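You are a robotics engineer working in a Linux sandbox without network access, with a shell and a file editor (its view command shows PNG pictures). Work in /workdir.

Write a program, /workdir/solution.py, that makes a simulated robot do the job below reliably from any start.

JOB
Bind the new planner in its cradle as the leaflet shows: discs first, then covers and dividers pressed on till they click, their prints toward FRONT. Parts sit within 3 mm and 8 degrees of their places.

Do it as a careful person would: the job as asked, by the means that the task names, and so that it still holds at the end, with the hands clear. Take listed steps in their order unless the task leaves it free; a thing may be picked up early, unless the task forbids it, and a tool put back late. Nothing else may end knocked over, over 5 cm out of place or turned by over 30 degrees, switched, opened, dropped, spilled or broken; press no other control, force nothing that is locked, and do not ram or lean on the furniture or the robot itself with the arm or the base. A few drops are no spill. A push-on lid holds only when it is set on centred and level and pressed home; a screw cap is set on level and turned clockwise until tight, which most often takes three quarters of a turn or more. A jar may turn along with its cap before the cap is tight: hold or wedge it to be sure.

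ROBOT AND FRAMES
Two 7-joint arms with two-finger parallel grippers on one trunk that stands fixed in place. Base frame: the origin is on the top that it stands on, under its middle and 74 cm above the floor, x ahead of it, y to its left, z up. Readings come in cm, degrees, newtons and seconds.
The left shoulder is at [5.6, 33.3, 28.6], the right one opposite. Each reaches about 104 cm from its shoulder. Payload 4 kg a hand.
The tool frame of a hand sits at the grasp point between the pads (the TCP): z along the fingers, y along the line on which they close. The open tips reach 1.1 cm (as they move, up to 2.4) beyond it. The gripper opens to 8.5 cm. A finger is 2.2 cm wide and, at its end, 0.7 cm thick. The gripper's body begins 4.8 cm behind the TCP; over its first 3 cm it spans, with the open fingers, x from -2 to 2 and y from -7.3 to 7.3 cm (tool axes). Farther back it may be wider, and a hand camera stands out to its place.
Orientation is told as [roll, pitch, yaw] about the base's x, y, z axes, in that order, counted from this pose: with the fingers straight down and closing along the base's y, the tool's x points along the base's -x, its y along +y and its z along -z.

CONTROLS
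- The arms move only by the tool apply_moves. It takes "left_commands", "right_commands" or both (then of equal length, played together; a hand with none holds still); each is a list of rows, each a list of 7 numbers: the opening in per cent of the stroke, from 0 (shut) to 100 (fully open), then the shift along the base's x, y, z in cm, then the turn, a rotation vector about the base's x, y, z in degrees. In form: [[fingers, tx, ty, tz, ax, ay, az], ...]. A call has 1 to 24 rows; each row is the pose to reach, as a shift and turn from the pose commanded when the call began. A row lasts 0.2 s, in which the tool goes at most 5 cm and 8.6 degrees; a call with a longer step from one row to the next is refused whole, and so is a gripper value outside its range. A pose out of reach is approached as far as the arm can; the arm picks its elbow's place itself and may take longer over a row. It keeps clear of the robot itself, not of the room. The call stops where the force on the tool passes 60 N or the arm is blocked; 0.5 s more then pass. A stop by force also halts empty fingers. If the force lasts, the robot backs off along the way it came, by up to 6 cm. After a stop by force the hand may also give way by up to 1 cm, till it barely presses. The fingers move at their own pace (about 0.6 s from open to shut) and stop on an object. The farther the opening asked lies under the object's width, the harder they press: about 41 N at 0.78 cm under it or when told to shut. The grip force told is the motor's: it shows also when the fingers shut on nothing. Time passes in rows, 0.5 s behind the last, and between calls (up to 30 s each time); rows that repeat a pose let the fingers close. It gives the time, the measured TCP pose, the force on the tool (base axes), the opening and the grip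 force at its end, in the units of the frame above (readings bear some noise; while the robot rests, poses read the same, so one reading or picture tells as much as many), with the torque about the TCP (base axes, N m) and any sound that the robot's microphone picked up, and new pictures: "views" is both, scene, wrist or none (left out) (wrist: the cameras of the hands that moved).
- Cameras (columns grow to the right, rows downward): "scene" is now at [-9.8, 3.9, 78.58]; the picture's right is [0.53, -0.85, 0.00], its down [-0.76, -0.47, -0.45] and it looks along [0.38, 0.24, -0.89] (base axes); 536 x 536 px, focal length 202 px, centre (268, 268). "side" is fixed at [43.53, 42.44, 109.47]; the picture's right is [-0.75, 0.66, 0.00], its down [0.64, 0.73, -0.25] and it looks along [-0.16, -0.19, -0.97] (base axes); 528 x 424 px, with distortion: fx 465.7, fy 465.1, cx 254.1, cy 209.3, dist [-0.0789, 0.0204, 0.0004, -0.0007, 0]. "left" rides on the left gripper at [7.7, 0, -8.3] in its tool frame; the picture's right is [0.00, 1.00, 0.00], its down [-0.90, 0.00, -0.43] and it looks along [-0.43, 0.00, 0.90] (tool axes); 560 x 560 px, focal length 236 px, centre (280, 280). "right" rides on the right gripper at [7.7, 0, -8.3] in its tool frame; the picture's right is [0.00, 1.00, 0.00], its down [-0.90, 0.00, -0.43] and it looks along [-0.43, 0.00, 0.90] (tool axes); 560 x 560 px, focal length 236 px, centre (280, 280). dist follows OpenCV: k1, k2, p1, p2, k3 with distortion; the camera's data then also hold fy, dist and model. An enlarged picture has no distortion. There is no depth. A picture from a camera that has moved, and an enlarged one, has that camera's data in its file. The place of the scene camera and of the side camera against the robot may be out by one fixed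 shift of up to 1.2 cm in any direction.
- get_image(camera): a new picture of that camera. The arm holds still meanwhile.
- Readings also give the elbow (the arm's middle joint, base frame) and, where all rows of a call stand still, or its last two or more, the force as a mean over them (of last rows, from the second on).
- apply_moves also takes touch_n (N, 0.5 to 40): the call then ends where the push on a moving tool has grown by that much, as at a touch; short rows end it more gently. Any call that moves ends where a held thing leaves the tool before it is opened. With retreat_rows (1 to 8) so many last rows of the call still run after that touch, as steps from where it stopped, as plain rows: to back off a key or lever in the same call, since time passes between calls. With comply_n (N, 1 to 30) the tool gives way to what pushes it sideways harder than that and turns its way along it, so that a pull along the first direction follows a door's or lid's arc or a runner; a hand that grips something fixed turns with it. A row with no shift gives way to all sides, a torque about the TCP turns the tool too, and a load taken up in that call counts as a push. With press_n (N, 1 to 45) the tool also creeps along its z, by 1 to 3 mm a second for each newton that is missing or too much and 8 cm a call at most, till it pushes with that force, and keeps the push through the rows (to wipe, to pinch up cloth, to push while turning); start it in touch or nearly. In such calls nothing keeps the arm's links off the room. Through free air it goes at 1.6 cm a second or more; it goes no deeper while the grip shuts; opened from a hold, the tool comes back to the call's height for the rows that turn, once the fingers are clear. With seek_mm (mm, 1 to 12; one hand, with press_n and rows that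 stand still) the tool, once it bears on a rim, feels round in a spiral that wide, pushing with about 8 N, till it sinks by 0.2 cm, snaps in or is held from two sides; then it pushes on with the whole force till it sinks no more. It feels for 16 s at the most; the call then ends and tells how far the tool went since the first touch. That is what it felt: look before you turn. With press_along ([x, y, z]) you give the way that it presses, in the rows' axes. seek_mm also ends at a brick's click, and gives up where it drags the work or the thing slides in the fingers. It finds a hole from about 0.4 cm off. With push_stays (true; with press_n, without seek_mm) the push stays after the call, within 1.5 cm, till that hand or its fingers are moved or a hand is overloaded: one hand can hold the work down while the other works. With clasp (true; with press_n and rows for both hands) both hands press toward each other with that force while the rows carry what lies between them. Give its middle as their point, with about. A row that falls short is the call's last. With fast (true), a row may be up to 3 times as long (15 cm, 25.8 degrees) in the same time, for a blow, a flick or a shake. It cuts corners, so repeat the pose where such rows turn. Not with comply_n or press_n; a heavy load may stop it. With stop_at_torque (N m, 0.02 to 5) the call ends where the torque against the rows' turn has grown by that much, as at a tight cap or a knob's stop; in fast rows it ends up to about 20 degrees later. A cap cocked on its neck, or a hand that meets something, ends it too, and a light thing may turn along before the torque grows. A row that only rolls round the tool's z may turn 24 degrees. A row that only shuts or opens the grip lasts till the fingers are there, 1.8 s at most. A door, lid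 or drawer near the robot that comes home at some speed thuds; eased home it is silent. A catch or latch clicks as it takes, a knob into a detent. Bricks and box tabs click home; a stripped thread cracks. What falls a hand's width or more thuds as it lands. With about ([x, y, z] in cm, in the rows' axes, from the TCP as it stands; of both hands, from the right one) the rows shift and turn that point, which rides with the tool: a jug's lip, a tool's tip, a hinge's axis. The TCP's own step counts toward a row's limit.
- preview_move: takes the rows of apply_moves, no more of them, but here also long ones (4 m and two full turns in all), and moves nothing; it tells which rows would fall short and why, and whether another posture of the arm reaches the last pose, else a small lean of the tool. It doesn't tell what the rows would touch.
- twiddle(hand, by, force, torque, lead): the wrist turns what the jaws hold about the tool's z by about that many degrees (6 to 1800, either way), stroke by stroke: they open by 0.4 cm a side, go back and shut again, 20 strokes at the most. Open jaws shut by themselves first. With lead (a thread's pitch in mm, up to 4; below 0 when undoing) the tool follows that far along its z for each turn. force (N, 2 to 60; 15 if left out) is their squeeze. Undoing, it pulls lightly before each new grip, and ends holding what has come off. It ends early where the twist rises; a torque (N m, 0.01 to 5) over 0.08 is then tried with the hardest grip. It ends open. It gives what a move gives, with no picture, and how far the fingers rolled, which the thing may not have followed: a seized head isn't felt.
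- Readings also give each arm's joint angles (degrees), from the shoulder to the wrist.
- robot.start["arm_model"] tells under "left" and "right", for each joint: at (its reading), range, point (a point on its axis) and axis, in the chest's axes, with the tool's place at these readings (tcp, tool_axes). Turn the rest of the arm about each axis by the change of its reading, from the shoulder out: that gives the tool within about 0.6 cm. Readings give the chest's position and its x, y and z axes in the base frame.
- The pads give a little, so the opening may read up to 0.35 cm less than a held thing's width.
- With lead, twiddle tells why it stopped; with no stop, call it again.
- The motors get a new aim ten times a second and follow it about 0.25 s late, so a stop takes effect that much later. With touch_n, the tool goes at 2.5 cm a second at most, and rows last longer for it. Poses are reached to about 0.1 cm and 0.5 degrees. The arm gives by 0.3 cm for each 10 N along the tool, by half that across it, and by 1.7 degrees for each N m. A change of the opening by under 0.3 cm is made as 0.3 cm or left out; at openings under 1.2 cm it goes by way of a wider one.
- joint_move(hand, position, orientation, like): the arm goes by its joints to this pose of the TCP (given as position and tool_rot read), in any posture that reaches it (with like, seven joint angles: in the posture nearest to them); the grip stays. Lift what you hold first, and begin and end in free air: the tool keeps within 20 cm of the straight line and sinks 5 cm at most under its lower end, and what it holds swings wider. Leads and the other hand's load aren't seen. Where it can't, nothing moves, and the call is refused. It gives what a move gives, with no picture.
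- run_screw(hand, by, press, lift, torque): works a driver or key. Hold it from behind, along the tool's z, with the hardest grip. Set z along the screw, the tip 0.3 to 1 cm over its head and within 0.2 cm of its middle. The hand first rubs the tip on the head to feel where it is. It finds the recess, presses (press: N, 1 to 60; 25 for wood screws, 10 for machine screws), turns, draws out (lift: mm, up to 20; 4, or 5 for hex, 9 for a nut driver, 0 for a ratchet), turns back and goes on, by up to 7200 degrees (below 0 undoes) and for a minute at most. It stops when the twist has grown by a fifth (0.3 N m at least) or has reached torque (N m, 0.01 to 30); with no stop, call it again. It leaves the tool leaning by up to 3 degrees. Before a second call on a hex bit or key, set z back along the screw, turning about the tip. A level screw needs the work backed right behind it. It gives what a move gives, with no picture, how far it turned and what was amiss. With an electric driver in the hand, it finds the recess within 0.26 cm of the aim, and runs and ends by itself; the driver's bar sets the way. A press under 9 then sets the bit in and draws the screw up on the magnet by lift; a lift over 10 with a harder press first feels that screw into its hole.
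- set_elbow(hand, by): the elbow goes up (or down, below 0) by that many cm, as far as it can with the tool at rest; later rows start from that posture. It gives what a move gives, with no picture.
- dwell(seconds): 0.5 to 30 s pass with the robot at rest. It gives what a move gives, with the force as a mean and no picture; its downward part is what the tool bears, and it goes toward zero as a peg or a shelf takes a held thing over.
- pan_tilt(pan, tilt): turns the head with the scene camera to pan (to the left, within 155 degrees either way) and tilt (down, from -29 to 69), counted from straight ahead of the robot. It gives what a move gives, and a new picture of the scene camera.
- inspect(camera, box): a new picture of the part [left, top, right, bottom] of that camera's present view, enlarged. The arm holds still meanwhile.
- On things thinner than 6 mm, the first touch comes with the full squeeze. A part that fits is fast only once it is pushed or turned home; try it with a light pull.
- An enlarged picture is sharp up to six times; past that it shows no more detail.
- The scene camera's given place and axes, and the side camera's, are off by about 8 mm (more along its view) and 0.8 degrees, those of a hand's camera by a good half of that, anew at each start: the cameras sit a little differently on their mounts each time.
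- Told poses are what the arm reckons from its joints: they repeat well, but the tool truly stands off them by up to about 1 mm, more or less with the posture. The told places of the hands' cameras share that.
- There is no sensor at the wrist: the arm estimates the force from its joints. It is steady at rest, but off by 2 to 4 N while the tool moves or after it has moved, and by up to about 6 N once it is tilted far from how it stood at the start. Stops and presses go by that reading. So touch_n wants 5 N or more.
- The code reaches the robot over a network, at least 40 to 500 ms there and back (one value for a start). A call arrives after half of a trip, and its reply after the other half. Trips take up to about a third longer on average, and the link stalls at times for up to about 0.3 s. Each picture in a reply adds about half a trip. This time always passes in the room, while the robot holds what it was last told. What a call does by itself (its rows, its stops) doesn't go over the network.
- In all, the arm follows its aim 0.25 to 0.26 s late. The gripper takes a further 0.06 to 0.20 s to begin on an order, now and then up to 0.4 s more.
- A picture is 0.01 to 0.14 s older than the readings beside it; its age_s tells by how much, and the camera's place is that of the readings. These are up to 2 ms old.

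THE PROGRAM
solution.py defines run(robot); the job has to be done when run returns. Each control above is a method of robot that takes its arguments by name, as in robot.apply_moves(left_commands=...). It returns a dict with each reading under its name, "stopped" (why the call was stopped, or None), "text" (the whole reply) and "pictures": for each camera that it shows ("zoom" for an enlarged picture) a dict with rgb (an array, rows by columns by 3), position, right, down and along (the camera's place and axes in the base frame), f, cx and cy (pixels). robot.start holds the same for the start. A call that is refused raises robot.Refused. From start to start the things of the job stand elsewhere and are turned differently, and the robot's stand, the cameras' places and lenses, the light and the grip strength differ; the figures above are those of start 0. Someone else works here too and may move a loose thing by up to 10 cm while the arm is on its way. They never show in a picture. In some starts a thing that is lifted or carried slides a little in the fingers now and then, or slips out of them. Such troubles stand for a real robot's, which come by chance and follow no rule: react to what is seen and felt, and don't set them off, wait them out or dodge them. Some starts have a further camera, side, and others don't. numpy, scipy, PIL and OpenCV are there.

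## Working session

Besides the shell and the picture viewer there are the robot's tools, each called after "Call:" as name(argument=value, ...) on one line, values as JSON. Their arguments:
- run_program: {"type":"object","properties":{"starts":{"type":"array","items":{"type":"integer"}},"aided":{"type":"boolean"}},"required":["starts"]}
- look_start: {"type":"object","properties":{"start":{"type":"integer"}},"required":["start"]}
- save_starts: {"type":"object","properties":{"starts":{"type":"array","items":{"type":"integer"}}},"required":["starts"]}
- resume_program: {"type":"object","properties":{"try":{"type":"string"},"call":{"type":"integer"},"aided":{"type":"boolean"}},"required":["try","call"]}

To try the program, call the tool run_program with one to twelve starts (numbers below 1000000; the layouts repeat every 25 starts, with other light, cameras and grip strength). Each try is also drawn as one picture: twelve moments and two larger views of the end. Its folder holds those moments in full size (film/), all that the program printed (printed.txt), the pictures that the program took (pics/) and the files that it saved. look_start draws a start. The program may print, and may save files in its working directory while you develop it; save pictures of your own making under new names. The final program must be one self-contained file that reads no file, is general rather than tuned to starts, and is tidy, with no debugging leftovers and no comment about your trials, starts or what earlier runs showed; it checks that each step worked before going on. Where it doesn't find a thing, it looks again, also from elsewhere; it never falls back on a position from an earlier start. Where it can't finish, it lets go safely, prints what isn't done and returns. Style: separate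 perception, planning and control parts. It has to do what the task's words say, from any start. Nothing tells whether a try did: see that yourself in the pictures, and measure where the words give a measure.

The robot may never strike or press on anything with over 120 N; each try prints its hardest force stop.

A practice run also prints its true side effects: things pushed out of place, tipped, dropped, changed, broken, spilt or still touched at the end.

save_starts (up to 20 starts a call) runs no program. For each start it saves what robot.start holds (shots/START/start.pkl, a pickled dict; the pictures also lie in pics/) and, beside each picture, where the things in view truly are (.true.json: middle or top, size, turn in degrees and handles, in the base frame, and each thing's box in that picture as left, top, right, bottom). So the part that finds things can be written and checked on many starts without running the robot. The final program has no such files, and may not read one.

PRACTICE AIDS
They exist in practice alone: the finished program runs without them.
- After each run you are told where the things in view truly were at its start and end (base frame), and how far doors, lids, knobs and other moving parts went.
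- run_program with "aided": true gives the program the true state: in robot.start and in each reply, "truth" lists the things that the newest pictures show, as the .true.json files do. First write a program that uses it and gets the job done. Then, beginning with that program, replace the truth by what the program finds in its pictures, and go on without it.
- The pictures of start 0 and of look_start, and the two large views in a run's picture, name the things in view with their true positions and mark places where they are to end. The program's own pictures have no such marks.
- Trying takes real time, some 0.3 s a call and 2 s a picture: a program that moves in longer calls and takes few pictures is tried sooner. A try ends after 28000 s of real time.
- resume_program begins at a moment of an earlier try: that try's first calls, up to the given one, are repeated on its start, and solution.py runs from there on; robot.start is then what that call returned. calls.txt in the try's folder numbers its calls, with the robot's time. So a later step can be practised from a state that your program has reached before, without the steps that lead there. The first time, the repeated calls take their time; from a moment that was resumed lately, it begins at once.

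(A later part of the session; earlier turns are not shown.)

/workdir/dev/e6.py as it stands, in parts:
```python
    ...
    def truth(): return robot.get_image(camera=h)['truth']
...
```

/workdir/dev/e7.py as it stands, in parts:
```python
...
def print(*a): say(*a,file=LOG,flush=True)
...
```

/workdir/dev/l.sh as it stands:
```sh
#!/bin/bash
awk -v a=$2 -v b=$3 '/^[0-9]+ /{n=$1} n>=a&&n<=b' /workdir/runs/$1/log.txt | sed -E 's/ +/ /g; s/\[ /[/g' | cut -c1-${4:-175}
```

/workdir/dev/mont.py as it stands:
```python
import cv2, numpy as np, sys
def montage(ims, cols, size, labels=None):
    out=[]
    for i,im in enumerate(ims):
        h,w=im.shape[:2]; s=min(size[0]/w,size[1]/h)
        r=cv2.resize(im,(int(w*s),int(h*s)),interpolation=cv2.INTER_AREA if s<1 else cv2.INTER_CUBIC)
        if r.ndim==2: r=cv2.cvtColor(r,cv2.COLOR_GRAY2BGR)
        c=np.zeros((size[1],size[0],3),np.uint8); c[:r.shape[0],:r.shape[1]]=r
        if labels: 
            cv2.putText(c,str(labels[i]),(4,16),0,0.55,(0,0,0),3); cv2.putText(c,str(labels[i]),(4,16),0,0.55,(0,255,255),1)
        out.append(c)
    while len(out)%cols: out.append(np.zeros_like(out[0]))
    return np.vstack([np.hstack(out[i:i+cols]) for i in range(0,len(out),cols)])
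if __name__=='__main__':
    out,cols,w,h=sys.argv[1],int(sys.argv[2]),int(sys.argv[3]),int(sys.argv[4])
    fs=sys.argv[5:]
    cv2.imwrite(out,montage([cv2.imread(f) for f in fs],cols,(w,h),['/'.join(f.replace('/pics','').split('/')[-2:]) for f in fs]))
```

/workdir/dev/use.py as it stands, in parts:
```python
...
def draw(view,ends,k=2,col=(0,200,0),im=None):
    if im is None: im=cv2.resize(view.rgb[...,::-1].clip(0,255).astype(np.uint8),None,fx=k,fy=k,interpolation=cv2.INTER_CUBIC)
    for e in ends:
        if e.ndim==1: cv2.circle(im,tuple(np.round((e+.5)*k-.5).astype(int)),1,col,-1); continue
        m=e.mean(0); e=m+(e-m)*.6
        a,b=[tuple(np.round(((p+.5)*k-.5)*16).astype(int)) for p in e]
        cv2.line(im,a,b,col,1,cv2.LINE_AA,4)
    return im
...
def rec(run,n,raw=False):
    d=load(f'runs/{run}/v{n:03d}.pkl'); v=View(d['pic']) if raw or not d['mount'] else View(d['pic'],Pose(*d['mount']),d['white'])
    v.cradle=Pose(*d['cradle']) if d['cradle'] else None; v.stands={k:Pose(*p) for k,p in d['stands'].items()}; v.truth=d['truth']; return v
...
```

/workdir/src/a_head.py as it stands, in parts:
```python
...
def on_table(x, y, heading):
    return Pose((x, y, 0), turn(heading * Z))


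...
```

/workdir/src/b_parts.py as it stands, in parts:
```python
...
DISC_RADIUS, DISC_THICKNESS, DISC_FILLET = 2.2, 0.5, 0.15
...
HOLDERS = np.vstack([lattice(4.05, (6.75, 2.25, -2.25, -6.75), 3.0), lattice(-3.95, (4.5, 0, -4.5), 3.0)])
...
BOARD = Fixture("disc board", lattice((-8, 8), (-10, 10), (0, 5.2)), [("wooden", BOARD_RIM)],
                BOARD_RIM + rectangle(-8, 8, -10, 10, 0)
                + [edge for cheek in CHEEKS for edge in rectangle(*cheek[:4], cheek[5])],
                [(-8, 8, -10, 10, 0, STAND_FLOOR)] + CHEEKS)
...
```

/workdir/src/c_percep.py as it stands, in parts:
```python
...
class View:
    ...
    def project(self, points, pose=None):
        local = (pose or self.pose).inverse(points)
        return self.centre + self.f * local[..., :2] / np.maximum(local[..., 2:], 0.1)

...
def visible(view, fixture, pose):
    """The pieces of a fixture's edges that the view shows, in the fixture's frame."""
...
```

```bash
cd /workdir && ls runs | tail -12 && cat dev/wrap.py && dev/l.sh 020_start0 20 62 200
```

```text
017_start6
018_start0
018_start3
018_start5
018_start6
018_start7
018_start8
019_start3
020_start0
020_start13
020_start16
020_start9


# ---------------- dev logging ----------------
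import time as _time, pickle as _pickle, traceback as _tb
np.set_printoptions(suppress=True,linewidth=200,precision=2)
_LOG=open('log.txt','w'); _SC={}; _ST={'n':0,'job':None}
def _log(*a): print(*a,file=_LOG,flush=True)
def _fmt(r):
    if isinstance(r,Pose): return f'<{r.p} {turn_vector(r.R)}>'
    if isinstance(r,(Sheet,Fixture)): return r.name
    if isinstance(r,dict): return {_fmt(k):_fmt(v) for k,v in r.items()}
    if isinstance(r,(tuple,list)): return '('+' '.join(str(_fmt(x)) for x in r)+')'
    if isinstance(r,(float,np.floating)): return round(float(r),2)
    if isinstance(r,View): return 'view'
    return r
def _spy(name,score=None,extra=None):
    if name not in globals(): return
    f=globals()[name]
    def g(*a,**k):
        r=f(*a,**k); _SC[name]=r
        if score!='quiet': _log('  *',name,_fmt(r),_fmt(_SC[score][1]) if score in _SC else '',extra(r,*a) if extra else '')
        return r
    globals()[name]=g
for _n in('search_table','fit_edges','best_fit'): _spy(_n,'quiet')
for _n,_s in(('fit_fixture','best_fit'),('register','best_fit'),('calibrate','fit_edges'),('read_discs',None),('read_berths',None),('next_disc',None),('sheet_grasp',None),('spot_strays',None),('stray_grasp',None)): _spy(_n,_s)
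_spy('refit','fit_edges',lambda r,v,f,p:(f.name,len(visible(v,f,p)),_SC['fit_edges'][0]))
_spy('fit_stray',None,lambda r,v,c,g:r and f'{c} n {r.R[:,2]} share {np.array([edge_share(x.rgb,disc_contour(x,r)) for x in v])}'); _spy('fit_held_disc','best_fit',lambda r,v,e:_fmt(e.inverse@r)); _spy('search_table'); _spy('name_sheet',None,lambda r,v,p:_fmt(face_look(v,p)))
_spy('fit_sheet','fit_edges',lambda r,v,s,p,c:'' if r is None else f'REL {_fmt(c.inverse@r)} MOVED {_fmt(p.inverse@r)}')
class _R:
    def __init__(s,r): s.r=r; s.start=r.start; s.Refused=r.Refused
    def __getattr__(s,name):
        def f(**k):
            _ST['n']+=1
            try: r=getattr(s.r,name)(**k)
            except s.r.Refused as e: _log(_ST['n'],name,'REFUSED',e); raise
            h=k.get('hand') or k.get('camera') or ('left' if 'left_commands' in k else 'right')
            if name in('get_image','inspect'):
                j=_ST['job']; a=[x for x in(j.hand,j.watcher) if x.side==h][0] if j else None
                p=list(r['pictures'].values())[0]
                _pickle.dump(dict(pic=p,tool=(r.get(h+'_position'),r.get(h+'_tool_rot')),mount=(a.mount.p,a.mount.R) if a else None,white=a.white if a else 1,truth=r.get('truth'),cradle=(j.cradle.p,j.cradle.R) if j and j.places.get('cradle') else None,stands={n:(q.p,q.R) for n,q in j.places.items() if q} if j else None),open(f"v{_ST['n']:03d}.pkl",'wb'))
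                _log(_ST['n'],name,h,_tb.extract_stack()[-4].name,r.get('heard') or '')
            elif name=='preview_move': _log(_ST['n'],name,r['text'][:300])
            else:
                notes=[l for l in r['text'].split('\n') if l and not l.startswith(('left_','right_','time_s','chest','head','truth')) and 'allow a turn' not in l]
                who=[x.name for x in _tb.extract_stack()[:-2] if x.name not in('move','swing','fingers','drive','go','rise')][-1]
                _log(_ST['n'],who,'J' if name=='joint_move' else '',h[0],r['time_s'],r[h+'_position'],r[h+'_tool_rot'],'F',r[h+'_ft_force'],'gap',r[h+'_finger_gap'],'q',np.round(r[h+'_joint angles']).astype(int),*(['STOP',r['stopped'][11:60]] if r['stopped'] else []),*[x[:110] for x in notes if not x.startswith('stopped')])
            return r
        return f
for _E in (Trouble,Mishap):
    def _ei(s,*a): Exception.__init__(s,*a); _log('  !!',type(s).__name__,*a,[x.name for x in _tb.extract_stack()[-4:-1]])
    _E.__init__=_ei
_run=run; _init=Job.__init__
def _i(s,r): _init(s,r); _ST['job']=s
Job.__init__=_i
def run(robot):
    try: _run(_R(robot))
    except BaseException: _log(_tb.format_exc()); raise
    j=_ST['job']; _log('END',j.in_slots,[s.name for s in j.bound],j.link.readings['time_s'])
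20 guesses l 50.9 [29.96, 32.97, 39.98] [0.3, -0.1, 179.9] F [2.3, -3.7, 0.8] gap 8.51 q [0 -10 1 98 0 92 0]
21 get_image left guesses 
 * search_table (<[21.6 -7.54 0. ] [0. 0. 2.]> 0.55) 
22 measure l 54.0 [26.27, 0.67, 40.01] [-0.3, -14.8, -177.9] F [-1.6, 0.3, 1.2] gap 8.51 q [30 18 -28 72 -4 100 -59]
23 measure l 56.0 [26.33, 0.68, 21.93] [-0.1, -14.9, -178.1] F [-1.2, -1.0, 1.1] gap 8.51 q [30 24 -26 98 -2 69 -56]
24 inspect left measure 
 * fit_fixture <[21.42 -6.79 0. ] [0. 0. 2.09]> 0.66 
 * read_discs (None None gold red None None gold) 
 * next_disc (2 0) 
25 _drop l 58.3 [28.4, -8.78, 8.49] [0.2, -30.0, -178.2] F [-2.7, 0.6, 1.8] gap 1.89 q [33 53 -26 80 -4 68 -53]
26 inspect left check 
 * refit <[21.41 -6.81 0. ] [0. 0. 2.22]> 0.63 ('disc board', 92, array([-0.01, -0.02, -0.03, 0.01, 0.01, 0.13]))
27 take l 60.9 [28.51, -8.79, 6.58] [0.7, -30.0, -177.9] F [-1.0, -1.0, 2.0] gap 1.89 q [33 54 -25 81 -4 65 -52] STOP row 7 (left hand): the force on the tool changed 
 !! Blocked something is in the fingers' way ['set_discs', '_drop', 'take']
28 let_go l 62.0 [28.46, -8.71, 6.62] [0.2, -30.2, -177.6] F [-1.4, -2.5, 1.6] gap 1.89 q [33 55 -25 81 -4 66 -52]
29 let_go l 64.0 [28.4, -8.78, 25.95] [0.2, -30.1, -177.6] F [-0.2, -1.2, -2.2] gap 1.89 q [34 41 -27 68 -9 90 -58]
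30 measure l 66.5 [24.01, 23.07, 25.93] [0.0, -30.1, -179.9] F [-1.7, -2.8, 0.4] gap 1.89 q [-3 13 -24 110 -5 86 -20]
31 measure l 68.0 [24.02, 23.03, 13.0] [0.0, -30.0, -180.0] F [-1.5, -0.5, 1.9] gap 1.89 q [-1 28 -23 122 0 60 -22]
32 inspect left measure 
 * fit_fixture <[18.06 22.96 0. ] [0. 0. 0.12]> 0.85 
 * read_discs (None None None None None None None) 
33 measure l 69.9 [24.04, 23.02, 21.96] [0.1, -29.8, -180.0] F [-2.9, -1.6, -1.7] gap 1.89 q [-3 17 -24 115 -4 78 -20]
34 measure l 72.0 [26.0, 1.33, 21.99] [0.0, -15.1, -178.2] F [-2.5, 0.7, -1.3] gap 1.89 q [28 24 -28 99 -2 68 -56]
35 inspect left measure 
 * fit_fixture <[21.45 -6.79 0. ] [0. 0. 2.11]> 0.68 
 * read_discs (None None gold red None None gold) 
 * next_disc (2 6) 
36 set_disc l 74.3 [28.46, -8.63, 8.45] [-0.1, -29.9, -177.6] F [-0.6, 1.1, 1.7] gap 1.89 q [32 53 -28 80 -3 68 -54]
37 inspect left check 
 * refit <[21.4 -6.79 0. ] [0. 0. 2.21]> 0.61 ('disc board', 92, array([-0.05, -0. , -0.03, 0. , 0.01, 0.11]))
38 take l 76.7 [28.51, -8.75, 6.58] [0.2, -29.9, -177.9] F [-1.3, -0.3, 1.7] gap 1.89 q [33 55 -27 81 -2 65 -53] STOP row 6 (left hand): the force on the tool changed 
 !! Blocked something is in the fingers' way ['_drop', 'set_disc', 'take']
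39 let_go l 77.8 [28.49, -8.71, 6.61] [0.1, -29.8, -177.8] F [-1.4, -0.1, 0.6] gap 1.89 q [33 55 -27 81 -2 65 -53]
40 let_go l 79.8 [28.45, -8.73, 26.01] [0.2, -29.8, -177.8] F [-1.0, 0.1, -1.7] gap 1.89 q [33 41 -29 68 -7 90 -59]
41 measure l 82.3 [23.97, 23.08, 25.95] [0.2, -30.2, -179.8] F [-1.2, -0.2, 0.0] gap 1.89 q [-5 14 -26 110 -5 86 -20]
42 measure l 83.8 [24.06, 22.97, 13.07] [-0.3, -29.9, 179.8] F [0.3, -2.4, 0.4] gap 1.89 q [-2 28 -25 121 1 61 -24]
43 inspect left measure 
 * fit_fixture <[18.03 22.98 0. ] [0. 0. 0.07]> 0.86 
 * read_discs (None None None None None None None) 
44 measure l 85.7 [24.06, 22.99, 22.03] [-0.2, -29.7, 179.8] F [-0.4, -2.1, -2.6] gap 1.89 q [-5 17 -27 114 -3 78 -21]
45 measure l 87.6 [26.03, 1.37, 22.0] [0.2, -15.2, -178.0] F [-1.4, -0.3, 1.3] gap 1.89 q [26 24 -31 99 -1 68 -57]
46 inspect left measure 
 * fit_fixture <[21.43 -6.78 0. ] [0. 0. 2.08]> 0.68 
 * read_discs (None None gold red None None gold) 
 * next_disc (2 2) 
47 _drop l 90.0 [26.91, -8.85, 9.44] [-0.1, -29.6, -177.8] F [-2.2, -1.7, 0.1] gap 1.89 q [32 52 -30 82 -2 67 -57]
48 inspect left check 
 * refit <[21.39 -6.81 0. ] [0. 0. 2.27]> 0.64 ('disc board', 104, array([-0.04, -0.02, -0.03, 0.01, 0. , 0.19]))
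49 take l 92.5 [26.96, -8.87, 7.42] [0.3, -30.0, -177.9] F [-1.3, 0.4, 2.6] gap 1.89 q [32 54 -29 83 -2 64 -56] STOP row 7 (left hand): the force on the tool changed 
 !! Blocked something is in the fingers' way ['set_discs', '_drop', 'take']
50 let_go l 93.7 [26.9, -8.77, 7.46] [0.2, -29.9, -177.9] F [-1.4, 0.7, 1.4] gap 1.89 q [32 54 -29 83 -2 64 -56]
51 let_go l 95.6 [26.91, -8.79, 26.1] [0.3, -29.9, -177.9] F [-1.2, -1.4, -2.6] gap 1.89 q [32 40 -31 71 -7 88 -61]
52 measure l 98.1 [23.98, 23.07, 26.0] [-0.2, -30.0, -179.5] F [0.4, -0.7, -1.7] gap 1.89 q [-7 14 -29 110 -4 86 -21]
53 measure l 99.6 [23.91, 22.98, 13.0] [0.0, -30.4, 179.7] F [-2.0, 0.7, 0.3] gap 1.89 q [-4 29 -28 121 2 61 -25]
54 inspect left measure 
 * fit_fixture <[18.04 22.99 0. ] [0. 0. 0.15]> 0.86 
 * read_discs (None None None None None None None) 
55 measure l 101.5 [24.0, 22.99, 22.03] [0.0, -30.1, 179.8] F [-1.6, -0.6, -0.1] gap 1.89 q [-7 18 -29 114 -3 78 -22]
56 measure l 103.6 [25.99, 1.39, 21.97] [0.0, -15.0, -178.0] F [-2.8, 0.9, -0.4] gap 1.89 q [24 25 -34 99 1 68 -59]
57 inspect left measure 
 * fit_fixture <[21.43 -6.76 0. ] [0. 0. 2.1]> 0.68 
 * read_discs (None None gold red None None gold) 
 * next_disc (2 4) 
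58 set_disc l 106.1 [26.93, -8.8, 9.4] [-0.2, -29.8, -177.8] F [-0.2, -0.1, -0.2] gap 1.89 q [32 52 -31 82 -1 67 -57]
59 inspect left check 
 * refit <[21.35 -6.82 0. ] [0. 0. 2.27]> 0.62 ('disc board', 104, array([-0.09, -0.06, -0.08, 0. , 0. , 0.16]))
60 take l 108.5 [26.97, -8.81, 7.47] [0.2, -30.2, -178.0] F [-0.4, -0.3, 1.1] gap 1.89 q [32 54 -30 83 -1 65 -56] STOP row 6 (left hand): the force on the tool changed 
 !! Blocked something is in the fingers' way ['_drop', 'set_disc', 'take']
61 let_go l 109.7 [26.93, -8.73, 7.49] [0.2, -30.2, -178.0] F [-0.5, -0.5, 0.4] gap 1.89 q [32 54 -30 83 -1 65 -56]
62 let_go l 111.6 [26.88, -8.77, 26.06] [0.2, -30.1, -178.0] F [-3.3, 1.3, -0.1] gap 1.89 q [31 41 -34 70 -5 88 -62]
```

```bash
cd /workdir && dev/l.sh 020_start13 18 50 200
```

```text
18 guesses r 51.8 [23.93, -31.9, 26.04] [0.1, -29.9, -179.9] F [-2.1, 0.7, -2.6] gap 8.51 q [4 10 3 114 -1 87 -1]
19 guesses J r 53.9 [30.0, -33.02, 40.0] [-0.2, 0.0, -179.8] F [-0.6, 1.1, -2.1] gap 8.51 q [0 -10 0 98 0 92 1]
20 guesses r 55.3 [30.0, -33.02, 39.96] [-0.2, -0.2, -179.8] F [-0.4, 1.1, -2.2] gap 8.51 q [0 -10 0 98 0 92 1]
21 get_image right guesses 
 * search_table (<[22.2 -62.42 0. ] [0. 0. 0.]> 0.69) 
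22 measure r 58.7 [27.19, -54.5, 40.03] [0.3, -14.9, 179.6] F [-1.3, 0.0, -1.6] gap 8.51 q [-17 6 23 85 7 101 40]
23 measure r 60.9 [27.12, -54.43, 21.92] [-0.1, -14.9, -179.8] F [-1.2, 0.7, -1.2] gap 8.51 q [-19 14 22 111 5 68 39]
24 inspect right measure 
 * fit_fixture <[21.97 -62.46 0. ] [0. 0. 0.04]> 0.6 
 * read_discs (gold red gold red gold red gold) 
 * next_disc (0 0) 
25 _drop r 63.9 [28.92, -55.73, 8.47] [0.4, -30.4, 179.7] F [-1.4, -0.6, -0.7] gap 1.87 q [-17 41 20 106 5 60 32]
26 inspect right check 
 * refit None 0.55 ('disc board', 92, array([-0.07, -0.03, -0.07, 0.02, 0.01, 0.04]))
 !! Mishap the disc board isn't where it was ['set_discs', '_drop', 'check']
27 let_go r 66.2 [28.9, -55.73, 8.48] [0.4, -30.3, 179.7] F [-1.3, -0.7, -0.5] gap 1.87 q [-17 40 20 106 5 60 32]
28 let_go r 68.2 [28.9, -55.73, 26.07] [0.5, -30.2, 179.7] F [-0.3, 0.1, -0.1] gap 1.87 q [-14 24 24 95 9 87 35]
29 measure r 70.8 [23.95, -32.01, 26.03] [0.0, -29.9, -179.9] F [1.2, -1.4, -2.5] gap 1.87 q [11 10 11 114 -2 87 1]
30 measure r 72.6 [23.94, -31.99, 12.96] [0.0, -30.1, -179.9] F [-0.2, 0.2, -0.9] gap 1.87 q [9 25 10 125 -4 61 4]
31 inspect right measure 
 * fit_fixture <[18.01 -31.94 0. ] [0. 0. 0.06]> 0.83 
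 * read_discs (None None None None None None None) 
32 measure r 75.3 [24.0, -32.02, 22.04] [0.2, -30.0, 179.8] F [-0.6, -1.0, -0.6] gap 1.87 q [10 13 10 118 -2 79 1]
33 measure r 77.9 [26.85, -54.51, 21.97] [0.0, -15.1, 179.7] F [-1.9, -0.4, -0.7] gap 1.87 q [-16 14 26 111 4 68 40]
34 inspect right measure 
 * fit_fixture <[21.98 -62.47 0. ] [0. 0. -0.01]> 0.59 
 * read_discs (gold red gold red gold red gold) 
 * next_disc (0 0) 
35 set_disc r 80.9 [28.98, -55.75, 8.54] [0.1, -30.2, 179.9] F [-3.4, -0.9, -1.6] gap 1.87 q [-15 41 24 106 3 60 35]
36 inspect right check 
 * refit None 0.58 ('disc board', 92, array([-0.12, -0.07, -0.08, 0.01, 0.01, 0.11]))
 !! Mishap the disc board isn't where it was ['_drop', 'set_disc', 'check']
37 let_go r 83.1 [28.97, -55.75, 8.58] [0.2, -30.0, 179.9] F [-3.4, -0.6, -1.8] gap 1.87 q [-15 41 24 106 3 60 35]
38 let_go r 85.1 [28.94, -55.75, 25.99] [0.2, -29.9, 179.9] F [1.3, -1.1, -1.5] gap 1.87 q [-13 24 26 95 8 87 36]
39 measure r 87.6 [23.95, -31.93, 26.0] [0.0, -30.1, -179.8] F [0.9, -2.1, -1.3] gap 1.87 q [13 10 13 114 -2 87 1]
40 measure r 89.4 [23.97, -32.03, 12.92] [0.0, -30.3, -179.9] F [0.5, -1.3, -2.9] gap 1.87 q [13 25 15 125 -6 61 7]
41 inspect right measure 
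 * fit_fixture <[17.98 -31.95 0. ] [0. 0. 0.08]> 0.85 
 * read_discs (None None None None None None None) 
42 measure r 92.1 [24.02, -32.0, 22.06] [0.0, -30.0, -179.9] F [-2.4, 2.0, -0.8] gap 1.87 q [14 14 15 118 -3 79 3]
43 measure r 94.5 [26.94, -54.6, 22.03] [0.0, -15.1, 179.8] F [-1.8, 0.3, -2.5] gap 1.87 q [-14 14 28 111 4 68 40]
44 inspect right measure 
 * fit_fixture <[21.97 -62.46 0. ] [0. 0. 0.]> 0.62 
 * read_discs (gold red gold red gold red gold) 
 * next_disc (0 0) 
45 _drop r 97.5 [28.91, -55.76, 8.42] [0.2, -30.2, 179.6] F [-2.0, -1.2, -1.3] gap 1.87 q [-13 42 26 106 1 60 36]
46 inspect right check 
 * refit None 0.56 ('disc board', 92, array([-0.1 , -0.1 , -0.11, 0. , 0.01, 0.19]))
 !! Mishap the disc board isn't where it was ['set_discs', '_drop', 'check']
47 let_go r 99.7 [28.89, -55.77, 8.47] [0.3, -30.1, 179.5] F [-1.7, -1.2, -1.2] gap 1.87 q [-13 41 26 106 1 60 36]
48 let_go r 101.7 [28.95, -55.7, 26.01] [0.3, -30.0, 179.5] F [-1.9, -0.4, -0.4] gap 1.87 q [-11 25 29 95 7 87 38]
49 measure r 104.2 [23.89, -31.99, 26.04] [0.2, -30.1, 180.0] F [-0.2, -1.9, -0.8] gap 1.87 q [18 10 19 114 -2 87 2]
50 measure r 106.0 [23.97, -32.05, 12.91] [0.0, -30.3, -179.9] F [-1.1, 0.3, -0.2] gap 1.87 q [14 25 17 125 -6 61 8]
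```

```bash
cd /workdir && cat > /tmp/a.py <<'E'
exec(open('dev/use.py').read())
ims=[]
for run,n in(('020_start0',24),('020_start0',26),('020_start13',24),('020_start13',26)):
    v=rec(run,n)
    print([ (t['name'],t.get('middle',t.get('top')),t.get('turn')) for t in v.truth if 'board' in t['name'] or 'tray' in t['name'] or 'stand' in t['name']])
    pose=v.stands.get('disc board') or {'020_start0':on_table(21.42,-6.79,2.09),'020_start13':on_table(21.97,-62.46,0)}[run]
    ims.append(draw(v,v.project(pose(visible(v,BOARD,pose))),k=1))
print(v.truth[:3])
cv2.imwrite('/tmp/m.png',np.vstack([np.hstack(ims[:2]),np.hstack(ims[2:])]))
E
python3 /tmp/a.py
```

```text
[('disc board', None, None)]
[('disc board', None, None)]
[('disc board', None, None)]
[('disc board', None, None)]
[{'name': 'binding cradle', 'centre': [18.0, -32.0, 3.6], 'size': [21.5, 8.5, 7.2], 'yaw': 90.0, 'tilt': 0, 'foot_top_z': [0.0, 7.2]}, {'name': 'gold binding disc', 'centre': [26.1, -56.3, 3.0], 'size': [4.4, 4.4, 0.5], 'yaw': 180.0, 'tilt': 90, 'foot_top_z': [0.7, 5.3]}, {'name': 'red binding disc', 'centre': [26.1, -69.8, 3.0], 'size': [4.4, 4.4, 0.5], 'yaw': 180.0, 'tilt': 90, 'foot_top_z': [0.7, 5.3]}]
```

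View /tmp/m.png

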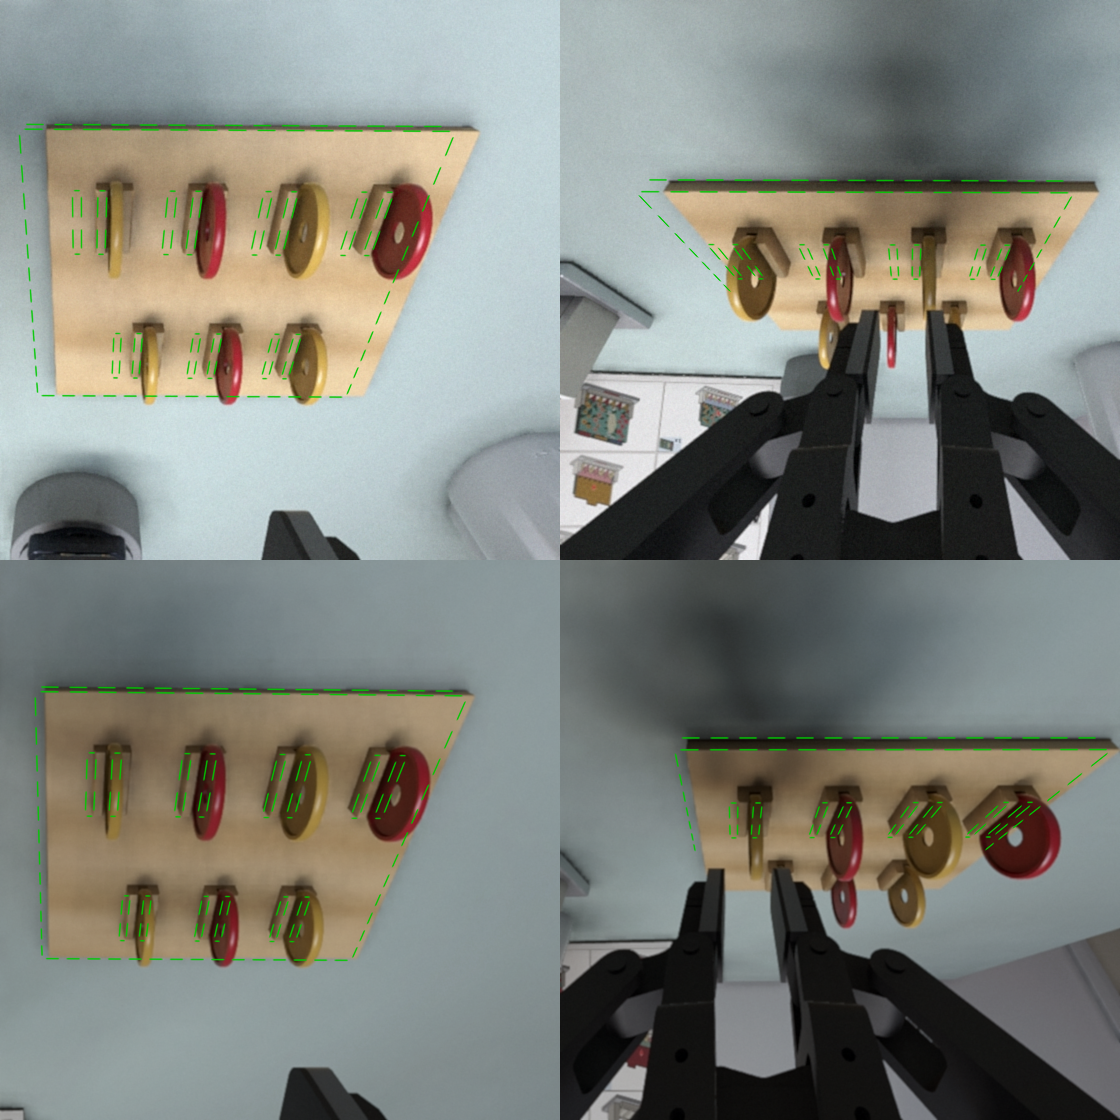

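```bash
cd /workdir && dev/l.sh 020_start9 60 112 190 | grep -v "measure l\|let_go" | head -70
```

```text
63 inspect left measure 
 * fit_fixture <[18.08 33.02 0. ] [0. 0. 0.07]> 0.86 
 * read_discs (None red None None None None None) 
66 inspect left measure 
 * fit_fixture <[22.42 2.55 0. ] [0. 0. 8.11]> 0.86 
 * read_discs (None None None red gold red gold) 
 * next_disc (4 0) 
67 set_disc l 108.3 [20.72, 6.82, 8.43] [-0.2, -29.8, -171.8] F [0.1, 0.5, -1.3] gap 1.68 q [14 41 -36 117 -2 47 -53]
68 inspect left check 
 * refit <[22.39 2.52 0. ] [0. 0. 8.14]> 0.83 ('disc board', 127, array([-0.04, -0.02, -0.09, 0. , -0.05, 0.03]))
69 take l 110.8 [20.67, 6.84, 4.55] [0.1, -30.3, -172.0] F [-0.1, 0.8, 0.8] gap 1.68 q [15 46 -33 118 0 41 -52]
70 take l 112.2 [20.67, 6.84, 4.54] [0.1, -30.3, -172.0] F [-0.2, 1.0, 0.8] gap 0.53 q [15 46 -33 118 0 41 -52]
71 set_disc l 114.7 [28.44, 25.36, 9.87] [-0.2, -29.8, -179.8] F [-0.9, 1.4, 0.6] gap 0.49 q [-11 37 -31 116 10 60 -27]
72 inspect left check 
 * refit <[18.04 33.05 0. ] [0. 0. 0.26]> 0.9 ('cradle', 61, array([-0.05, 0.03, -0.01, 0.02, 0. , 0.19]))
73 set_disc l 116.2 [21.91, 25.46, 8.96] [0.2, -30.2, -180.0] F [-0.8, -1.2, -1.4] gap 0.49 q [-11 35 -33 128 10 51 -30]
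74 set_disc l 118.0 [21.94, 25.41, 5.94] [0.1, -30.3, -180.0] F [-0.5, 0.8, -2.8] gap 0.49 q [-9 40 -30 129 12 46 -31]
75 set_disc l 119.3 [22.01, 25.35, 5.96] [-0.2, -29.9, -179.8] F [-0.4, -0.4, -1.9] gap 1.29 q [-8 40 -30 129 12 45 -32]
76 set_disc l 121.1 [23.52, 25.34, 13.61] [-0.2, -29.8, -179.8] F [-0.3, 0.7, 0.5] gap 1.29 q [-13 29 -35 123 6 61 -27]
79 inspect left measure 
 * fit_fixture <[18.09 33.06 0. ] [0. 0. 0.05]> 0.86 
 * read_discs (gold red None None None None None) 
82 inspect left measure 
 * fit_fixture <[22.44 2.54 0. ] [0. 0. 8.08]> 0.86 
 * read_discs (None None None red None red gold) 
 * next_disc (3 5) 
83 _drop l 129.4 [28.68, -3.4, 9.45] [-0.1, -29.7, -171.7] F [-0.6, 0.9, 1.7] gap 1.89 q [20 51 -38 91 4 62 -61]
84 inspect left check 
 * refit <[22.34 2.51 0. ] [0. 0. 8.08]> 0.88 ('disc board', 99, array([-0.1 , -0.01, -0.1 , 0.03, -0. , 0. ]))
85 take l 131.9 [28.69, -3.38, 5.48] [0.1, -30.0, -172.1] F [0.3, -0.4, -0.5] gap 1.89 q [21 54 -36 92 5 58 -59]
86 take l 133.3 [28.7, -3.39, 5.46] [0.1, -30.0, -172.1] F [0.3, -0.6, -0.4] gap 0.49 q [21 54 -36 92 5 58 -59]
87 _drop l 135.3 [27.28, 13.77, 10.82] [-0.4, -30.2, -178.1] F [-1.9, -1.6, -0.9] gap 1.68 q [0 41 -40 110 8 61 -45]
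 !! Mishap TEST DROP at [27.7 9.48 10.77] ['do', 'set_discs', '_drop']
92 inspect left measure 
 * fit_fixture <[18.07 33.04 0. ] [0. 0. 0.08]> 0.87 
 * read_discs (gold red None None None None None) 
95 inspect left measure 
 * fit_fixture <[22.43 2.54 0. ] [0. 0. 8.21]> 0.86 
 * read_discs (red None None None None red gold) 
 * next_disc (0 5) 
96 _drop l 147.1 [26.8, 10.02, 9.46] [0.1, -29.9, -171.8] F [-0.8, 1.0, -0.7] gap 1.68 q [2 44 -41 110 7 56 -53]
97 inspect left check 
 * refit <[22.32 2.53 0. ] [0. 0. 8.3]> 0.89 ('disc board', 98, array([-0.11, 0.01, -0.1 , -0.02, 0.01, 0.09]))
98 take l 150.3 [26.68, 9.94, 5.48] [0.1, -30.1, -171.8] F [-2.1, -0.1, 0.1] gap 1.99 q [4 48 -38 112 9 50 -53]
99 take l 151.7 [26.67, 9.94, 5.51] [0.1, -30.1, -171.8] F [-1.0, -0.7, -0.7] gap 0.0 q [4 48 -38 112 9 50 -53] STOP row 2 (left hand): the held thing left the tool; 
 !! Mishap the fingers don't hold it ['_drop', 'take', 'check_hold']
104 inspect left measure 
 * fit_fixture <[18.04 33.04 0. ] [0. 0. 0.05]> 0.87 
 * read_discs (gold red None None None None None) 
107 inspect left measure 
 * fit_fixture <[22.41 2.31 0. ] [0. 0. 7.95]> 0.86 
 * read_discs (gold None None None None red gold) 
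 * next_disc (0 6) 
108 set_disc l 164.5 [28.32, 9.93, 8.44] [0.5, -29.9, -172.4] F [-2.0, -0.7, -1.9] gap 1.99 q [1 47 -42 108 9 56 -54]
109 inspect left check 
 * refit <[22.31 2.28 0. ] [0. 0. 8.15]> 0.84 ('disc board', 88, array([-0.11, -0.02, -0.1 , 0. , 0.01, 0.2 ]))
110 take l 167.0 [28.25, 9.84, 4.64] [0.1, -30.3, -172.2] F [-0.1, -2.2, 1.8] gap 1.99 q [3 51 -39 109 11 52 -54]
111 take l 168.3 [28.18, 9.9, 4.59] [0.1, -30.1, -171.8] F [-0.5, -1.4, 0.7] gap 0.0 q [3 51 -39 109 11 51 -54]
 !! Mishap the fingers don't hold it ['set_disc', 'take', 'check_hold']
```

```bash
cd /workdir && dev/l.sh 020_start16 55 80 190 | grep -v "measure r\|let_go" | head -50; tail -30 runs/020_start16/log.txt | cut -c1-220
```

```text
55 inspect right check 
 * refit <[21.9 -57.94 0. ] [0. 0. -0.01]> 0.87 ('disc board', 92, array([-0.08, 0. , -0.04, 0. , 0.01, 0. ]))
56 take r 115.3 [28.87, -60.23, 4.45] [0.1, -29.9, -179.9] F [0.2, -3.0, -0.7] gap 1.88 q [-18 48 27 103 0 56 41]
57 take r 116.9 [28.87, -60.2, 4.5] [-0.2, -30.1, 180.0] F [0.2, -3.0, -0.6] gap 0.53 q [-18 48 26 102 0 56 41]
58 _drop r 119.0 [28.55, -49.27, 9.78] [0.5, -30.1, -179.8] F [1.1, -2.3, -1.7] gap 1.68 q [-4 37 27 113 -1 60 31]
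 !! Mishap TEST DROP at [28.7 -52.88 9.79] ['do', 'set_discs', '_drop']
63 inspect right measure 
 * fit_fixture <[17.99 -26.92 0. ] [0. 0. 0.03]> 0.89 
 * read_discs (None red None None None None None) 
66 inspect right measure 
 * fit_fixture <[21.95 -57.91 0. ] [0. 0. 0.04]> 0.85 
 * read_discs (gold None None red gold red gold) 
 * next_disc (0 0) 
67 set_disc r 134.8 [28.92, -51.18, 8.5] [-0.3, -30.0, -179.8] F [0.1, -2.0, -0.3] gap 1.99 q [-6 40 29 111 -3 59 36]
68 inspect right check 
 * refit <[21.9 -57.93 0. ] [0. 0. 0.17]> 0.8 ('disc board', 90, array([-0.05, -0.03, -0.09, -0.01, 0.01, 0.13]))
69 take r 138.9 [28.85, -51.17, 4.5] [0.1, -29.9, -180.0] F [1.3, -2.2, -1.5] gap 1.84 q [-7 45 28 112 -5 53 35]
70 take r 141.3 [28.85, -51.17, 4.5] [0.1, -29.9, -180.0] F [0.9, -2.1, -1.6] gap 0.0 q [-7 45 28 112 -5 53 35]
 !! Mishap the fingers don't hold it ['set_disc', 'take', 'check_hold']
75 inspect right measure 
 * fit_fixture <[18.01 -26.93 0. ] [0. 0. 0.04]> 0.9 
 * read_discs (None red None None None None None) 
78 inspect right measure 
 * fit_fixture <[21.94 -57.93 0. ] [0. 0. 0.13]> 0.89 
 * read_discs (None None None red gold red gold) 
 * next_disc (4 0) 
79 _drop r 157.6 [20.84, -53.48, 8.48] [0.2, -29.5, -179.7] F [0.7, -3.2, -1.0] gap 1.99 q [-10 36 34 123 0 48 43]
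80 inspect right check 
 * refit <[21.89 -57.95 0. ] [0. 0. 0.09]> 0.87 ('disc board', 130, array([-0.05, -0.02, -0.06, -0.01, -0.01, -0.03]))
152 inspect right find_strays 
  * fit_stray <[ 25.65 -28.53   0.26] [-0.14 -0.13 90.05]>  red n [-0.  0.  1.] share [0.95 0.95]
  * stray_grasp (<[ 25.65 -28.53   0.26] [-0.01 -0.17  0.05]> <[0.3  0.   2.11] [173.87   0.   -46.59]>)  
153 fetch_stray  r 288.4 [32.19, -24.14, 18.73] [0.0, -20.0, 179.8] F [-1.2, -4.2, -0.4] gap 5.47 q [  9  20  -5 111  -4  69 -13]
154 fetch_stray  r 290.0 [27.34, -28.61, 18.67] [0.0, -30.0, -179.8] F [1.2, -3.4, -0.7] gap 5.47 q [  4  21  -4 114  -2  74  -6]
155 fetch_stray  r 291.9 [27.46, -28.56, 4.99] [0.2, -29.9, -179.8] F [1.9, -0.8, -0.1] gap 5.47 q [  5  39  -3 121  -2  50  -6]
156 fetch_stray  r 295.1 [25.95, -28.64, 2.43] [0.2, -29.8, -179.8] F [-0.1, -1.8, -1.4] gap 5.47 q [  5  42  -3 124  -2  43  -5]
157 fetch_stray  r 297.4 [26.0, -28.6, 2.49] [0.0, -29.7, 179.9] F [-0.9, -1.4, -1.5] gap 4.39 q [  5  42  -3 124  -2  43  -5]
158 fetch_stray  r 299.5 [25.94, -28.58, 8.42] [0.0, -29.7, 179.9] F [-1.1, -3.7, -1.0] gap 4.39 q [  4  33  -3 123  -3  54  -6]
159 stand_disc  r 301.1 [25.94, -28.59, 14.02] [0.0, -29.8, 179.9] F [-0.3, -3.4, -1.7] gap 4.39 q [  4  25  -4 120  -3  64  -6]
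160 stand_disc  r 302.8 [25.93, -28.61, 26.02] [0.0, -29.8, 179.9] F [1.9, -3.3, -1.7] gap 4.39 q [  4  12  -4 110  -3  87  -7]
161 joint_move REFUSED it found no way there; nothing moved
162 stand_disc  r 307.7 [25.97, -65.51, 26.01] [-4.2, 57.3, -96.2] F [0.1, -3.0, -1.8] gap 4.39 q [-90  59 -45  61   0 118 132] right hand out of reach, approached as far as the arm can: row 15 (row 15: joint 6 at its en
163 stand_disc  r 309.9 [26.02, -66.76, 6.2] [0.1, 60.0, -89.8] F [0.2, -3.9, 0.7] gap 4.39 q [-87  78 -40  58  10 106 143]
164 inspect right check 
  * refit <[ 21.94 -57.96   0.  ] [0.   0.   0.09]> 0.9 ('disc board', 92, array([ 0.01, -0.04, -0.03,  0.03, -0.02, -0.01]))
165 inspect right stand_disc 
  * fit_held_disc <[ 26.05 -64.54   5.98] [ 68.67 -68.67  69.83]> 0.96 <[-0.07  0.   -0.05] [-0.02  0.92 -0.  ]>
166 stand_disc  r 314.5 [25.99, -66.97, 3.58] [0.3, 60.9, -89.6] F [2.0, -3.8, 0.2] gap 4.39 q [-87  81 -40  56  11 106 144]
167 stand_disc  r 316.3 [25.99, -66.96, 3.59] [0.3, 60.9, -89.6] F [2.0, -3.8, 0.3] gap 6.0 q [-87  81 -40  56  11 106 144]
168 stand_disc  r 318.2 [26.01, -66.95, 8.6] [0.4, 60.8, -89.6] F [2.0, -3.8, 0.2] gap 6.0 q [-87  76 -41  57   9 109 142]
169 measure  r 320.0 [25.99, -66.95, 20.12] [0.5, 60.7, -89.5] F [-0.2, -3.3, 0.1] gap 6.0 q [-88  66 -41  57   2 117 139] right hand out of reach, approached as far as the arm can: row 3 (row 3: joint 6 at its end (1 is
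  !! Trouble the right arm fell short (out of reach) ['go', 'rise', 'move']
170 let_go  r 321.4 [25.98, -66.95, 20.13] [0.4, 60.6, -89.5] F [-0.5, -3.9, 0.6] gap 6.0 q [-88  66 -41  57   2 117 139]
171 let_go  r 322.5 [25.96, -67.09, 20.66] [0.7, 60.3, -89.5] F [0.0, -4.4, 0.0] gap 6.0 q [-88  66 -43  57   3 118 138] right hand out of reach, approached as far as the arm can: row 1 (row 1: joint 6 at its end (1 is a
  !! Trouble the right arm fell short (out of reach) ['let_go', 'rise', 'move']
172 park J l 323.7 [45.0, 44.54, 38.01] [-0.2, 0.1, 180.0] F [-1.1, -1.0, 0.1] gap 8.52 q [-15  12   2  79   0  89  17]
173 park  r 324.8 [25.96, -67.1, 20.95] [0.8, 60.3, -89.5] F [0.0, -4.0, -0.1] gap 6.0 q [-88  66 -43  57   2 118 138] right hand out of reach, approached as far as the arm can: row 1 (row 1: joint 6 at its end (1 is at 
  !! Trouble the right arm fell short (out of reach) ['park', 'rise', 'move']
END ['gold', 'red', None, None, None, 'red', None] [] 324.8
```

```bash
cd /workdir && cat > /tmp/a.py <<'E'
exec(open('dev/use.py').read())
ims=[]
for run,n in(('020_start9',95),('020_start9',107),('020_start16',66),('020_start16',78)):
    v=rec(run,n)
    print([ (t['name'][:4],t['centre'],t['tilt']) for t in v.truth if 'binding disc' in t['name'] and t['centre'][2]<2.9])
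    pose=v.stands.get('disc board')
    angles = np.radians(np.linspace(-30, 70, 21))
    rim = (DISC_RADIUS - 0.2) * np.stack([np.sin(angles), 0 * angles, np.cos(angles)], 1)
    ims.append(draw(v,v.project(pose(np.concatenate([c+rim for c in HOLDERS]))),k=1))
cv2.imwrite('/tmp/m.png',np.vstack([np.hstack(ims[:2]),np.hstack(ims[2:])]))
E
python3 /tmp/a.py
```

```text
[]
[]
[('gold', [25.9, -46.2, 0.7], 168), ('gold', [26.0, -51.1, 2.2], 180)]
[('gold', [25.9, -46.2, 0.7], 169), ('gold', [32.5, -51.1, 0.3], 180)]
```

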